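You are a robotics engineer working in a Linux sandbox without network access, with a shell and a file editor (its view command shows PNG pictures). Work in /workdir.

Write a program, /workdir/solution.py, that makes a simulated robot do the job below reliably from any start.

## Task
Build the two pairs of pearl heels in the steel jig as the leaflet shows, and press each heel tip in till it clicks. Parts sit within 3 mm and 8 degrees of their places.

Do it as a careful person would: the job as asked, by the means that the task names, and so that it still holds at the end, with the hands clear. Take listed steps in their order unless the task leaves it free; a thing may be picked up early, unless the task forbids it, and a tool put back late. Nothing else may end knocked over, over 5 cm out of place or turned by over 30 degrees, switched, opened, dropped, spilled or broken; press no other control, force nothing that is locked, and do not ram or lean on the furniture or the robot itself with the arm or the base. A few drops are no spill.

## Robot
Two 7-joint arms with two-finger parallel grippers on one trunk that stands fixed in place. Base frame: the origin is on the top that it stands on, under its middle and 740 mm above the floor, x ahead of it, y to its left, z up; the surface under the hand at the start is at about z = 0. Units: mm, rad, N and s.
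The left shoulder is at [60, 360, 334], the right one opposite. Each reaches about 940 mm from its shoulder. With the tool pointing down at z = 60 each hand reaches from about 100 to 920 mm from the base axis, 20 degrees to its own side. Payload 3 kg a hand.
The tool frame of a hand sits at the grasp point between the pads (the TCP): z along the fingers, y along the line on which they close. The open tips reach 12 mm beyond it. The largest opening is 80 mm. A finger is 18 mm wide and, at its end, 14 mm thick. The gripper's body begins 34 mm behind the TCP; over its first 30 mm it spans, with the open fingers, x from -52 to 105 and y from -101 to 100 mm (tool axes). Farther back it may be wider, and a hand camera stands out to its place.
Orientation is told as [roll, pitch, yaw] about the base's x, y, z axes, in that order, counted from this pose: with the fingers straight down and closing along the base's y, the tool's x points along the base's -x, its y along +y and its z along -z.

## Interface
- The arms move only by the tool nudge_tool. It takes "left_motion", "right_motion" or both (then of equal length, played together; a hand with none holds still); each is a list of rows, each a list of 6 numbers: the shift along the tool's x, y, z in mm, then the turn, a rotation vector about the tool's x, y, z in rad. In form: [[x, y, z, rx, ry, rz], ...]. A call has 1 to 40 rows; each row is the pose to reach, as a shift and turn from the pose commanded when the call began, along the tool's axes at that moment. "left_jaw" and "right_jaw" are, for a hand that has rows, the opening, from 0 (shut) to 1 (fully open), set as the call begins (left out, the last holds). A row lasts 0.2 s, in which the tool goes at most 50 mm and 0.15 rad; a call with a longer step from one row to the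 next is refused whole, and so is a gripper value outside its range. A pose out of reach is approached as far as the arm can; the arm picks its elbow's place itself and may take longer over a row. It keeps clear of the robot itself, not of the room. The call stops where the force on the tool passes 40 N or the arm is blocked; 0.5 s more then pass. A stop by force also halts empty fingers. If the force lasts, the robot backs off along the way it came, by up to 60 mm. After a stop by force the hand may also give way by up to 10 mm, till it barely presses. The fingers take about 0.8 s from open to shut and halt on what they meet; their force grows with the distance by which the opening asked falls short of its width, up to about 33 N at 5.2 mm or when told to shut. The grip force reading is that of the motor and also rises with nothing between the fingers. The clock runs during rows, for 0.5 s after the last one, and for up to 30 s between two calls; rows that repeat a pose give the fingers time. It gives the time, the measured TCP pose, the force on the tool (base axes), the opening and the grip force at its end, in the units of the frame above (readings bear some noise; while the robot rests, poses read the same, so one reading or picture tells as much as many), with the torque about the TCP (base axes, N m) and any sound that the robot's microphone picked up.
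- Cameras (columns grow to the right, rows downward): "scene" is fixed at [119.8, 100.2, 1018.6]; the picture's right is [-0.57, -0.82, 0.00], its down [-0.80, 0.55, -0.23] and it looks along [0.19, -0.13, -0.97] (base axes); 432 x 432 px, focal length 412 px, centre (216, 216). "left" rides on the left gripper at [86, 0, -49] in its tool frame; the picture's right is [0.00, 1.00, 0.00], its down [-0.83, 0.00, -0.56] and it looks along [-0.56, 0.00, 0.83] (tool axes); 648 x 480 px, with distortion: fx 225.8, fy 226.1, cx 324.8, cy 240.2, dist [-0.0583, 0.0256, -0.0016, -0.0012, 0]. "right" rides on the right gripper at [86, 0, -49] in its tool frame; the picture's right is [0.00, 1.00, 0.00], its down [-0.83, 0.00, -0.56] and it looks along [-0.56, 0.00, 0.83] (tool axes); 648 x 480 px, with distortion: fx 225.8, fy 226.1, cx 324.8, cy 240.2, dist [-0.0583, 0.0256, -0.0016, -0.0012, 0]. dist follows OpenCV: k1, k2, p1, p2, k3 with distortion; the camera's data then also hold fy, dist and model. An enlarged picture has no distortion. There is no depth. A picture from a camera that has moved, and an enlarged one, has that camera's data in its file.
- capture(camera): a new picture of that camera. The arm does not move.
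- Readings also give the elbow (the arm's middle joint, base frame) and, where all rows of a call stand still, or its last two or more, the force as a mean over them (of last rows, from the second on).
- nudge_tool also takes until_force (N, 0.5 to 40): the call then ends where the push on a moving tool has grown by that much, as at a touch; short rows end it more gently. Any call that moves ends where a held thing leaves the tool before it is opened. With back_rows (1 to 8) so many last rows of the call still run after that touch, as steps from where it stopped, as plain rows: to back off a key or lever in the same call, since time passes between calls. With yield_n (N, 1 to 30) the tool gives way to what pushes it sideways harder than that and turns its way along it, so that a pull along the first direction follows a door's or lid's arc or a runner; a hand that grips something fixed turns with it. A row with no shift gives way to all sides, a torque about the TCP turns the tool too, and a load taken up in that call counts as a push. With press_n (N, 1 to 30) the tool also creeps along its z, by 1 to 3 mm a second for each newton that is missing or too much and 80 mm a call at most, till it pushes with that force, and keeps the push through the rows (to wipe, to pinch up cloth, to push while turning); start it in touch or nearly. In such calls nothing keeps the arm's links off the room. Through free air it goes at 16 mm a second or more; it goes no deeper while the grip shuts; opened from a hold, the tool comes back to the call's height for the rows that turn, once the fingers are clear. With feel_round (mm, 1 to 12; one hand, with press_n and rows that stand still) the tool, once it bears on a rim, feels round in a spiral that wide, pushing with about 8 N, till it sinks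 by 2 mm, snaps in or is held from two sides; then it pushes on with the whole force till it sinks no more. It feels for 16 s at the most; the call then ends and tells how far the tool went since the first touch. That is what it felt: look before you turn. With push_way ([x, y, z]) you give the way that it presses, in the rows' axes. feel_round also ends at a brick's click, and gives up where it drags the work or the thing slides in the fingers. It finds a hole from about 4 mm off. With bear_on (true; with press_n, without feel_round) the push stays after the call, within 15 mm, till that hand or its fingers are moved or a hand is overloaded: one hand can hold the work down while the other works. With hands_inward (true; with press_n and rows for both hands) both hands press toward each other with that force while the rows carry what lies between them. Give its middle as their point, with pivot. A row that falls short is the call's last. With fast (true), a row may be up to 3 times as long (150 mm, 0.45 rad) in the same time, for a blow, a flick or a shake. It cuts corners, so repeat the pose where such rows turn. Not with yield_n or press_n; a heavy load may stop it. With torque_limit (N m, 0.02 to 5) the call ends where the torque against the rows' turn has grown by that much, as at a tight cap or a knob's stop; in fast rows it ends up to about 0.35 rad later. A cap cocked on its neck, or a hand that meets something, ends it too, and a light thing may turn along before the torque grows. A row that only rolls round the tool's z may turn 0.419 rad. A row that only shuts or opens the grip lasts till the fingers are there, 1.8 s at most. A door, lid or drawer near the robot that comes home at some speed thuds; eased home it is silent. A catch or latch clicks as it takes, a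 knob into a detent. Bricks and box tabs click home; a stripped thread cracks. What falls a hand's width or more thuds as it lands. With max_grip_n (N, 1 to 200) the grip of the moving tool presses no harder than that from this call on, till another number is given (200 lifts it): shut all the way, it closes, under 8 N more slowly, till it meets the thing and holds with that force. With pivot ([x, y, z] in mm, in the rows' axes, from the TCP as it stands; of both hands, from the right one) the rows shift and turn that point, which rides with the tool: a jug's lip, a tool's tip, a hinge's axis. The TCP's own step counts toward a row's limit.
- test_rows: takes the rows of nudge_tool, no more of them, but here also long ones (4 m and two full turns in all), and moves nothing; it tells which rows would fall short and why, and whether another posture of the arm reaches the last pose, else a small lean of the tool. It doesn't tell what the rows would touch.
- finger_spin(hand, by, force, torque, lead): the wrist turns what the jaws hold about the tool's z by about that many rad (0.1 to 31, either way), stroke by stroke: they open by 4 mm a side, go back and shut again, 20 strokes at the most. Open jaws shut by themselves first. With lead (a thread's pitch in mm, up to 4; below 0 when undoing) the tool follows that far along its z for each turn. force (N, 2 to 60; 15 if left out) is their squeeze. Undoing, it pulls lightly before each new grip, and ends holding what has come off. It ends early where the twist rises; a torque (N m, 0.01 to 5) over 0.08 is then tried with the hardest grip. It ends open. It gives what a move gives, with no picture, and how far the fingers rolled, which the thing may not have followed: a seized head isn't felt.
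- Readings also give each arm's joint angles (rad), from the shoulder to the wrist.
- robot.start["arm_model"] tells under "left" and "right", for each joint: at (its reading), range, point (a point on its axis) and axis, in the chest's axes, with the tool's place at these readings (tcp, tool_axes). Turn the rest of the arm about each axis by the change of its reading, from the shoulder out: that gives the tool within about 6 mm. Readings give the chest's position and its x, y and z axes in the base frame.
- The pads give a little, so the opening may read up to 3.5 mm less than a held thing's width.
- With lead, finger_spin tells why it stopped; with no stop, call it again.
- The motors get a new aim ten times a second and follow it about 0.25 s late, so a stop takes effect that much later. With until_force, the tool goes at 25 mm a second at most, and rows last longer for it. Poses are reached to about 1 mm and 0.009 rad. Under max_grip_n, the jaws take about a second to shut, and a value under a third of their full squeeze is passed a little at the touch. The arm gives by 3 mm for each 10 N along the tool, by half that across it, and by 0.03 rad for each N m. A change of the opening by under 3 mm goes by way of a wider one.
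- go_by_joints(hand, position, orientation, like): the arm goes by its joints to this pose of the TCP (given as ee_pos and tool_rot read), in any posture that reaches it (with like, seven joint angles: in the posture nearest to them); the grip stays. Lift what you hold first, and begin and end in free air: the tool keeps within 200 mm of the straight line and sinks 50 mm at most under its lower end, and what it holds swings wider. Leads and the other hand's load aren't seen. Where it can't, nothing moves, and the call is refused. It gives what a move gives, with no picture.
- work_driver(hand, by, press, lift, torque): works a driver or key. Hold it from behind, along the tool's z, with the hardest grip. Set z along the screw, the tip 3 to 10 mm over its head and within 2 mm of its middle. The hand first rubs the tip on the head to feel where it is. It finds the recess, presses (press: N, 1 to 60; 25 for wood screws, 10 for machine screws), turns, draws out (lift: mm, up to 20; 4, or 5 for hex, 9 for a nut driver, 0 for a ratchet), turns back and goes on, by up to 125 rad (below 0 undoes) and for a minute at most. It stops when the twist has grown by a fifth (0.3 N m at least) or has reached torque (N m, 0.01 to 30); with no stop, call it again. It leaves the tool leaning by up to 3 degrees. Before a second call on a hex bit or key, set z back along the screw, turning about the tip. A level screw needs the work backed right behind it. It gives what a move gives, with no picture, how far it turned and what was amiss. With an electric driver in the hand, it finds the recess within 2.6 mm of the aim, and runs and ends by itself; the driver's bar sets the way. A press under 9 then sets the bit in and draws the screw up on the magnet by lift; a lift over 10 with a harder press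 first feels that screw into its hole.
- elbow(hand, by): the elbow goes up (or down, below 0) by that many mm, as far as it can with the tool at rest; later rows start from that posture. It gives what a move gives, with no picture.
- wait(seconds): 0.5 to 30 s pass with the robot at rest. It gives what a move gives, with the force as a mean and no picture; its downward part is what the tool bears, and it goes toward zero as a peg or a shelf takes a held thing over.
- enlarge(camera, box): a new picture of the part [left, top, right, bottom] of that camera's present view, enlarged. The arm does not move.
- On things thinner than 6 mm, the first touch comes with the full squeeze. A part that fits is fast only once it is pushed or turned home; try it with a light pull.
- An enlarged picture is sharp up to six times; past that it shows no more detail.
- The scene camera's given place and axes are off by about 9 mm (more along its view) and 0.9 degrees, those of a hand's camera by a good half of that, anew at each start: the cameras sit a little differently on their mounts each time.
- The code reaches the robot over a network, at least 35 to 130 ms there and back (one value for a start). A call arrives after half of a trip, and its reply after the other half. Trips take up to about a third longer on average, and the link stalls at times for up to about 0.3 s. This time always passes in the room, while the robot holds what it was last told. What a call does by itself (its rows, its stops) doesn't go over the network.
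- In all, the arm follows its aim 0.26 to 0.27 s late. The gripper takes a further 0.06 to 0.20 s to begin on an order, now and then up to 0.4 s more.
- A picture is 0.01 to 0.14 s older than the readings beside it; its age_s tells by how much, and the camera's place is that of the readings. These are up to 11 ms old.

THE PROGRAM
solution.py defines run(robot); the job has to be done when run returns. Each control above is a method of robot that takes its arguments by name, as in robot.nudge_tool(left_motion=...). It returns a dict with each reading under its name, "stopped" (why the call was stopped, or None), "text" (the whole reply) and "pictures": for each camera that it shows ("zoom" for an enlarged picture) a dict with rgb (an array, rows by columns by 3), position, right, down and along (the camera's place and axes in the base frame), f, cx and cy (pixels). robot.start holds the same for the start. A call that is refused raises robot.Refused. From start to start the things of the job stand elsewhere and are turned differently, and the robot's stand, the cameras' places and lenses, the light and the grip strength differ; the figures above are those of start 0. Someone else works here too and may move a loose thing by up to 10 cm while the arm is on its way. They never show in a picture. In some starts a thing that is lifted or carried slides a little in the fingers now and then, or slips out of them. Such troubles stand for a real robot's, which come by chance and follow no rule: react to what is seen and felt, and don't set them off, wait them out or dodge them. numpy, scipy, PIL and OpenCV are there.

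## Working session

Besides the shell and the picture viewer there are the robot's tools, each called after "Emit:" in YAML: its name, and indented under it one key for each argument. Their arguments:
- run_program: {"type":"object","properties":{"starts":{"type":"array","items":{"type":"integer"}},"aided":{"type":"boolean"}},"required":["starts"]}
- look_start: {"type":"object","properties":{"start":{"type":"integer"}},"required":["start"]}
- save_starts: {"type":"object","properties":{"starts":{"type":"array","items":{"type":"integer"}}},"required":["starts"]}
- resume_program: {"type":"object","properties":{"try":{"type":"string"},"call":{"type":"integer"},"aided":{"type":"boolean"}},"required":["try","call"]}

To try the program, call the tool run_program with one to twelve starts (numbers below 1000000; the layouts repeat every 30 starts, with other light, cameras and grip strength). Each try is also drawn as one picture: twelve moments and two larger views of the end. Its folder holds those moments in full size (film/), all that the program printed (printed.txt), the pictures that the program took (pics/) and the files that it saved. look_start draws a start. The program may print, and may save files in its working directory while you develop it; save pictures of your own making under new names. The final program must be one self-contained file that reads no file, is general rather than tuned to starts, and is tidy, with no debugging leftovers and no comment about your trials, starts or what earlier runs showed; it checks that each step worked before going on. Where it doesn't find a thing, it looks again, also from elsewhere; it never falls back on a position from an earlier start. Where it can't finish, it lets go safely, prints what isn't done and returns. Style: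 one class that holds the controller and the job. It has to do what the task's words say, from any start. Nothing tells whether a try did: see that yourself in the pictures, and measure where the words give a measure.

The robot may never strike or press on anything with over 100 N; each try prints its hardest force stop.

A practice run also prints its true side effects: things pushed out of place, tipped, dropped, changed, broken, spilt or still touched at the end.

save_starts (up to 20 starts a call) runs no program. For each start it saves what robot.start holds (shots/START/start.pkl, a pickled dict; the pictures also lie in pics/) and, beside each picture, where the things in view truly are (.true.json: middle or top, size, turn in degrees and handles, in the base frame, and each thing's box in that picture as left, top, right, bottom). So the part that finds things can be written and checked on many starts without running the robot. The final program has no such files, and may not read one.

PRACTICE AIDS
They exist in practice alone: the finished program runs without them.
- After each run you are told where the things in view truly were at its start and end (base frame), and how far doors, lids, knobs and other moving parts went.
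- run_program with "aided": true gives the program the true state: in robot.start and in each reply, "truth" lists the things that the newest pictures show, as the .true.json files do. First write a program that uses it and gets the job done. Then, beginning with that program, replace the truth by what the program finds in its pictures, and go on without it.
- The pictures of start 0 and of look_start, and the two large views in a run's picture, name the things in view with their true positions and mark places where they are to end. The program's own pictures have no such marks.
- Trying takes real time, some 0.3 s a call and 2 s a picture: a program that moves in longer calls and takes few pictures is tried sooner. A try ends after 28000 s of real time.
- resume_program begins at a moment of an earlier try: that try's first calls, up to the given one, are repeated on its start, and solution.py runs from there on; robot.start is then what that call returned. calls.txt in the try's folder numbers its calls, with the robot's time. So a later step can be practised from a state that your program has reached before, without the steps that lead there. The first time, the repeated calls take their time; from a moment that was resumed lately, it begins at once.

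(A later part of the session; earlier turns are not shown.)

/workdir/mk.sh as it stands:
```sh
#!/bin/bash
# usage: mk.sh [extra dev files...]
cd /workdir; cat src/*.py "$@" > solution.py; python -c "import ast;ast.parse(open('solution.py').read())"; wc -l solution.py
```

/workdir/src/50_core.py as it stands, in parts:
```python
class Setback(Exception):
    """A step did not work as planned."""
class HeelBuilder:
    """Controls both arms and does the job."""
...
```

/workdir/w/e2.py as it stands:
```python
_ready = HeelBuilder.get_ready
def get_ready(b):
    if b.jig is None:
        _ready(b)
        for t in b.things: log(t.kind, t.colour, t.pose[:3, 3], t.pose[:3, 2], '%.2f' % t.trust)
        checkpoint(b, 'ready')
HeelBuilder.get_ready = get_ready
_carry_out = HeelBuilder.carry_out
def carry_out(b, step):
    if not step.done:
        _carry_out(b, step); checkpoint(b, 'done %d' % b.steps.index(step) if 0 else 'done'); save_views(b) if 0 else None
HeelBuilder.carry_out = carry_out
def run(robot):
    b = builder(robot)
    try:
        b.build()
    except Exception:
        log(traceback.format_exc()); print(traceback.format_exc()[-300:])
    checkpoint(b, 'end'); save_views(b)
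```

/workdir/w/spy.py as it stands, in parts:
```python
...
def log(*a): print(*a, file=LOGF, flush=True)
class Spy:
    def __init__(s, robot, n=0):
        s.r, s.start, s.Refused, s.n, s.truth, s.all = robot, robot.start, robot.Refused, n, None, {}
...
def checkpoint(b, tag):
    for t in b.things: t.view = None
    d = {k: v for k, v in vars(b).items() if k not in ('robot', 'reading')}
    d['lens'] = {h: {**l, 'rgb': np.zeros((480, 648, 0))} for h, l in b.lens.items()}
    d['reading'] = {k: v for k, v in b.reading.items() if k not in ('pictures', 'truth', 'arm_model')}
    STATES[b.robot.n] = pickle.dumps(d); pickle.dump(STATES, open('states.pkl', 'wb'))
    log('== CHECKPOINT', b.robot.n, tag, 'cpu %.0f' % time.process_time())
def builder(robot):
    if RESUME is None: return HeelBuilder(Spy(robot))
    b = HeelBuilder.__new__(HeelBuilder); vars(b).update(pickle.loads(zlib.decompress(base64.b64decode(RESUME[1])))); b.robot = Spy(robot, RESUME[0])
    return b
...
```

Emit:
run_program:
  starts: [5,11,15,17,18,19]

```text
start 5: the program ran to its end; ended at 1248 s after 836 calls; force stops 0; side effects: none; picture: runs/027_start5/film.png
truly, at the start (base frame, mm): keeper plate middle [466.0, 4.0, 25.0], turned -90.0 degrees; pink heel block middle [442.0, 270.0, 39.0], turned -135.0 degrees; gold crystal ring middle [465.0, -317.0, 13.0], turned -159.0 degrees; white pearl middle [156.0, -29.0, 13.0], turned 118.0 degrees; pink heel block middle [254.0, -359.0, 39.0], turned 59.0 degrees; gold crystal ring middle [512.0, 248.0, 13.0], turned 48.0 degrees; white pearl middle [100.0, 38.0, 15.0], turned -58.0 degrees; silver heel block middle [161.0, -210.0, 35.0], turned 24.0 degrees; silver crystal ring middle [186.0, 217.0, 13.0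], turned -87.0 degrees; grey pearl middle [461.0, -229.0, 22.0], turned 150.0 degrees; silver heel block middle [192.0, 263.0, 39.0], turned -12.0 degrees; silver crystal ring middle [335.0, -236.0, 13.0], turned -143.0 degrees; grey pearl middle [220.0, 366.0, 22.0], turned 159.0 degrees; heel tip middle [192.0, -118.0, 21.0], turned -68.0 degrees; heel tip middle [170.0, 156.0, 12.0], turned 60.0 degrees; heel tip middle [246.0, -141.0, 21.0], turned 0.0 degrees
truly, at the end (base frame, mm): keeper plate middle [351.0, 4.0, 38.0], turned -90.0 degrees; pink heel block middle [354.0, 33.0, 49.0], turned -85.0 degrees; gold crystal ring middle [351.0, 33.0, 49.0], turned -107.0 degrees; white pearl middle [351.0, 91.0, 66.0], turned 148.0 degrees; pink heel block middle [354.0, 91.0, 49.0], turned -90.0 degrees; gold crystal ring middle [351.0, 91.0, 49.0], turned 61.0 degrees; white pearl middle [351.0, 33.0, 66.0], turned 28.0 degrees; silver heel block middle [354.0, -25.0, 49.0], turned -91.0 degrees; silver crystal ring middle [351.0, -25.0, 75.0], turned 29.0 degrees; grey pearl middle [351.0, -25.0, 58.0], turned 179.0 degrees; silver heel block middle [354.0, -83.0, 49.0], turned -91.0 degrees; silver crystal ring middle [351.0, -83.0, 75.0], turned -127.0 degrees; grey pearl middle [351.0, -83.0, 58.0], turned -144.0 degrees; heel tip middle [351.0, 33.0, 80.0], turned -35.0 degrees; heel tip middle [351.0, -83.0, 80.0], turned 44.0 degrees; heel tip middle [351.0, 91.0, 80.0], turned 26.0 degrees
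Setback: the pink block has moved.
Both pairs of heels are built, and all four tips are pressed home.

start 11: the program ran to its end; ended at 1248 s after 843 calls; force stops 0; side effects: none; picture: runs/027_start11/film.png
truly, at the start (base frame, mm): keeper plate middle [466.0, -396.0, 25.0], turned -90.0 degrees; pink heel block middle [457.0, -190.0, 39.0], turned 53.0 degrees; gold crystal ring middle [191.0, -424.0, 13.0], turned -4.0 degrees; white pearl middle [317.0, -8.0, 22.0], turned 89.0 degrees; pink heel block middle [327.0, -595.0, 39.0], turned 144.0 degrees; gold crystal ring middle [173.0, -60.0, 9.0], turned 144.0 degrees; white pearl middle [242.0, -516.0, 22.0], turned -157.0 degrees; silver heel block middle [243.0, -721.0, 39.0], turned 171.0 degrees; silver crystal ring middle [244.0, -45.0, 13.0], turned -109.0 degrees; grey pearl middle [400.0, -765.0, 22.0], turned -145.0 degrees; silver heel block middle [85.0, -186.0, 30.0], turned 22.0 degrees; silver crystal ring middle [310.0, -725.0, 13.0], turned -42.0 degrees; grey pearl middle [187.0, -287.0, 22.0], turned -30.0 degrees; heel tip middle [226.0, -211.0, 21.0], turned 31.0 degrees; heel tip middle [266.0, -219.0, 21.0], turned -21.0 degrees; heel tip middle [160.0, -607.0, 12.0], turned 45.0 degrees
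truly, at the end (base frame, mm): keeper plate middle [352.0, -396.0, 38.0], turned 90.0 degrees; pink heel block middle [354.0, -309.0, 49.0], turned -89.0 degrees; gold crystal ring middle [351.0, -367.0, 49.0], turned 29.0 degrees; white pearl middle [351.0, -309.0, 66.0], turned 77.0 degrees; pink heel block middle [354.0, -367.0, 49.0], turned -89.0 degrees; gold crystal ring middle [351.0, -309.0, 49.0], turned -163.0 degrees; white pearl middle [351.0, -367.0, 66.0], turned -158.0 degrees; silver heel block middle [354.0, -425.0, 49.0], turned -90.0 degrees; silver crystal ring middle [351.0, -483.0, 75.0], turned 175.0 degrees; grey pearl middle [352.0, -425.0, 58.0], turned -119.0 degrees; silver heel block middle [354.0, -483.0, 49.0], turned -91.0 degrees; silver crystal ring middle [352.0, -425.0, 75.0], turned -74.0 degrees; grey pearl middle [351.0, -483.0, 58.0], turned -74.0 degrees; heel tip middle [351.0, -367.0, 80.0], turned 27.0 degrees; heel tip middle [351.0, -309.0, 80.0], turned -17.0 degrees; heel tip middle [351.0, -425.0, 80.0], turned 90.0 degrees
Setback: the right hand does not get there that way.
Setback: the block cannot be put in as it is held.
Setback: the block cannot be put in as it is held.
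Setback: the white pearl has moved.
Both pairs of heels are built, and all four tips are pressed home.

start 15: the program ran to its end; ended at 1307 s after 917 calls; force stops 0; side effects: none; picture: runs/027_start15/film.png
truly, at the start (base frame, mm): keeper plate middle [466.0, 4.0, 25.0], turned -90.0 degrees; pink heel block middle [481.0, 289.0, 39.0], turned 120.0 degrees; gold crystal ring middle [46.0, -216.0, 4.0], turned 23.0 degrees; white pearl middle [267.0, 380.0, 22.0], turned 30.0 degrees; pink heel block middle [314.0, -365.0, 39.0], turned -141.0 degrees; gold crystal ring middle [130.0, 163.0, 4.0], turned -38.0 degrees; white pearl middle [107.0, 43.0, 15.0], turned 46.0 degrees; silver heel block middle [490.0, -249.0, 39.0], turned 175.0 degrees; silver crystal ring middle [187.0, 321.0, 13.0], turned 6.0 degrees; grey pearl middle [207.0, -284.0, 22.0], turned -166.0 degrees; silver heel block middle [436.0, 420.0, 39.0], turned -130.0 degrees; grey pearl middle [234.0, 172.0, 22.0], turned 93.0 degrees; heel tip middle [220.0, -172.0, 21.0], turned 59.0 degrees; heel tip middle [177.0, -266.0, 12.0], turned -61.0 degrees; heel tip middle [160.0, -127.0, 12.0], turned -95.0 degrees; heel tip middle [199.0, -15.0, 21.0], turned 87.0 degrees
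truly, at the end (base frame, mm): keeper plate middle [351.0, 4.0, 38.0], turned -90.0 degrees; pink heel block middle [353.0, 91.0, 49.0], turned -90.0 degrees; gold crystal ring middle [351.0, 34.0, 49.0], turned -89.0 degrees; white pearl middle [351.0, 91.0, 66.0], turned 109.0 degrees; pink heel block middle [354.0, 33.0, 49.0], turned -92.0 degrees; gold crystal ring middle [351.0, 91.0, 49.0], turned -53.0 degrees; white pearl middle [351.0, 34.0, 66.0], turned 83.0 degrees; silver heel block middle [353.0, -25.0, 49.0], turned -91.0 degrees; silver crystal ring middle [351.0, -83.0, 75.0], turned 53.0 degrees; grey pearl middle [351.0, -25.0, 58.0], turned 147.0 degrees; silver heel block middle [353.0, -83.0, 49.0], turned -91.0 degrees; silver crystal ring middle [351.0, -26.0, 75.0], turned 22.0 degrees; grey pearl middle [351.0, -83.0, 58.0], turned 63.0 degrees; heel tip middle [351.0, 33.0, 80.0], turned 88.0 degrees; heel tip middle [351.0, -83.0, 80.0], turned -148.0 degrees; heel tip middle [351.0, -25.0, 80.0], turned -65.0 degrees
Setback: the way down to the gold ring is not free.
Setback: the way down to the gold ring is not free.
Setback: the way down to the gold ring is not free.
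Setback: the hand met something on its way down.
Setback: the way down to the gold ring is not free.
Setback: the ring does not come free.
Both pairs of heels are built, and all four tips are pressed home.

start 17: the program ran to its end; ended at 1127 s after 804 calls; force stops 0; side effects: none; picture: runs/027_start17/film.png
truly, at the start (base frame, mm): keeper plate middle [466.0, 4.0, 25.0], turned -90.0 degrees; pink heel block middle [278.0, 331.0, 39.0], turned 53.0 degrees; gold crystal ring middle [328.0, -281.0, 13.0], turned 69.0 degrees; white pearl middle [224.0, 164.0, 22.0], turned -115.0 degrees; pink heel block middle [280.0, -372.0, 39.0], turned 62.0 degrees; gold crystal ring middle [134.0, -8.0, 4.0], turned 169.0 degrees; white pearl middle [122.0, -238.0, 13.0], turned 28.0 degrees; silver heel block middle [125.0, -99.0, 30.0], turned 91.0 degrees; silver crystal ring middle [486.0, 327.0, 13.0], turned -158.0 degrees; grey pearl middle [472.0, -207.0, 22.0], turned 70.0 degrees; silver heel block middle [433.0, 318.0, 39.0], turned 6.0 degrees; silver crystal ring middle [362.0, -208.0, 13.0], turned 93.0 degrees; grey pearl middle [111.0, 157.0, 13.0], turned 39.0 degrees; heel tip middle [199.0, 371.0, 21.0], turned 57.0 degrees; heel tip middle [185.0, 28.0, 21.0], turned 1.0 degrees; heel tip middle [182.0, -17.0, 21.0], turned 36.0 degrees
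truly, at the end (base frame, mm): keeper plate middle [352.0, 4.0, 38.0], turned -90.0 degrees; pink heel block middle [354.0, 91.0, 49.0], turned -90.0 degrees; gold crystal ring middle [352.0, 91.0, 49.0], turned 55.0 degrees; white pearl middle [351.0, 91.0, 66.0], turned -128.0 degrees; pink heel block middle [353.0, 33.0, 49.0], turned -90.0 degrees; gold crystal ring middle [351.0, 33.0, 49.0], turned -162.0 degrees; white pearl middle [351.0, 33.0, 66.0], turned -62.0 degrees; silver heel block middle [354.0, -25.0, 49.0], turned -91.0 degrees; silver crystal ring middle [351.0, -84.0, 75.0], turned 160.0 degrees; grey pearl middle [351.0, -25.0, 58.0], turned 70.0 degrees; silver heel block middle [353.0, -83.0, 49.0], turned -90.0 degrees; silver crystal ring middle [351.0, -25.0, 75.0], turned 108.0 degrees; grey pearl middle [351.0, -84.0, 58.0], turned 64.0 degrees; heel tip middle [351.0, -83.0, 80.0], turned 97.0 degrees; heel tip middle [351.0, -25.0, 80.0], turned -3.0 degrees; heel tip middle [351.0, 33.0, 80.0], turned 52.0 degrees
Setback: the ring has slipped.
Both pairs of heels are built, and all four tips are pressed home.

start 18: the program ran to its end; ended at 1180 s after 843 calls; force stops 0; side effects: none; picture: runs/027_start18/film.png
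truly, at the start (base frame, mm): keeper plate middle [466.0, 104.0, 25.0], turned -90.0 degrees; pink heel block middle [405.0, 457.0, 39.0], turned -85.0 degrees; gold crystal ring middle [460.0, -123.0, 13.0], turned -151.0 degrees; white pearl middle [330.0, 488.0, 22.0], turned 162.0 degrees; gold crystal ring middle [290.0, 430.0, 13.0], turned -147.0 degrees; silver heel block middle [130.0, -124.0, 30.0], turned -112.0 degrees; silver crystal ring middle [192.0, 219.0, 13.0], turned -141.0 degrees; grey pearl middle [112.0, 0.0, 13.0], turned 152.0 degrees; silver heel block middle [490.0, 457.0, 39.0], turned 116.0 degrees; silver crystal ring middle [252.0, -24.0, 13.0], turned -107.0 degrees; grey pearl middle [456.0, 354.0, 22.0], turned -29.0 degrees; heel tip middle [464.0, 306.0, 21.0], turned -126.0 degrees; heel tip middle [402.0, 237.0, 21.0], turned 152.0 degrees; heel tip middle [271.0, 374.0, 21.0], turned -77.0 degrees; heel tip middle [193.0, -56.0, 21.0], turned 41.0 degrees; heel leaflet middle [620.0, 90.0, 133.0], turned -90.0 degrees
truly, at the end (base frame, mm): keeper plate middle [352.0, 104.0, 38.0], turned -90.0 degrees; pink heel block middle [354.0, 133.0, 49.0], turned -89.0 degrees; gold crystal ring middle [351.0, 191.0, 49.0], turned -140.0 degrees; white pearl middle [351.0, 134.0, 66.0], turned 101.0 degrees; pink heel block middle [353.0, 192.0, 49.0], turned -89.0 degrees; gold crystal ring middle [351.0, 133.0, 49.0], turned -179.0 degrees; white pearl middle [351.0, 192.0, 66.0], turned -111.0 degrees; silver heel block middle [353.0, 17.0, 49.0], turned -91.0 degrees; silver crystal ring middle [352.0, 17.0, 75.0], turned 168.0 degrees; grey pearl middle [351.0, 17.0, 58.0], turned 121.0 degrees; silver heel block middle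 [353.0, 75.0, 49.0], turned -89.0 degrees; silver crystal ring middle [351.0, 75.0, 75.0], turned -92.0 degrees; grey pearl middle [351.0, 75.0, 58.0], turned -73.0 degrees; heel tip middle [351.0, 192.0, 80.0], turned -119.0 degrees; heel tip middle [352.0, 133.0, 80.0], turned 143.0 degrees; heel tip middle [351.0, 75.0, 80.0], turned -4.0 degrees
Both pairs of heels are built, and all four tips are pressed home.

start 19: the program ran to its end; ended at 1030 s after 768 calls; force stops 0; side effects: none; picture: runs/027_start19/film.png
truly, at the start (base frame, mm): keeper plate middle [466.0, 104.0, 25.0], turned -90.0 degrees; pink heel block middle [449.0, 304.0, 39.0], turned 99.0 degrees; gold crystal ring middle [353.0, -161.0, 13.0], turned -20.0 degrees; white pearl middle [292.0, 500.0, 22.0], turned -72.0 degrees; pink heel block middle [471.0, -202.0, 39.0], turned -23.0 degrees; gold crystal ring middle [412.0, 93.0, 13.0], turned -58.0 degrees; white pearl middle [125.0, 130.0, 13.0], turned 12.0 degrees; silver heel block middle [282.0, -140.0, 39.0], turned -93.0 degrees; silver crystal ring middle [219.0, 492.0, 13.0], turned -58.0 degrees; grey pearl middle [352.0, -264.0, 22.0], turned 139.0 degrees; silver heel block middle [458.0, 437.0, 39.0], turned -45.0 degrees; silver crystal ring middle [219.0, -30.0, 13.0], turned -73.0 degrees; grey pearl middle [256.0, 258.0, 22.0], turned -118.0 degrees; heel tip middle [349.0, 352.0, 21.0], turned 78.0 degrees; heel tip middle [173.0, 67.0, 12.0], turned -161.0 degrees; heel tip middle [190.0, -239.0, 21.0], turned -72.0 degrees
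truly, at the end (base frame, mm): keeper plate middle [351.0, 104.0, 38.0], turned -90.0 degrees; pink heel block middle [353.0, 133.0, 49.0], turned -90.0 degrees; gold crystal ring middle [351.0, 133.0, 49.0], turned -51.0 degrees; white pearl middle [351.0, 133.0, 66.0], turned -132.0 degrees; pink heel block middle [353.0, 192.0, 49.0], turned -92.0 degrees; gold crystal ring middle [351.0, 192.0, 49.0], turned -61.0 degrees; white pearl middle [351.0, 191.0, 66.0], turned -36.0 degrees; silver heel block middle [354.0, 75.0, 49.0], turned -91.0 degrees; silver crystal ring middle [352.0, 18.0, 75.0], turned -133.0 degrees; grey pearl middle [351.0, 75.0, 58.0], turned 156.0 degrees; silver heel block middle [354.0, 17.0, 49.0], turned -90.0 degrees; silver crystal ring middle [351.0, 75.0, 75.0], turned -58.0 degrees; grey pearl middle [351.0, 18.0, 58.0], turned -148.0 degrees; heel tip middle [352.0, 17.0, 80.0], turned 40.0 degrees; heel tip middle [352.0, 75.0, 80.0], turned -145.0 degrees; heel tip middle [351.0, 192.0, 80.0], turned -168.0 degrees
Both pairs of heels are built, and all four tips are pressed home.
```

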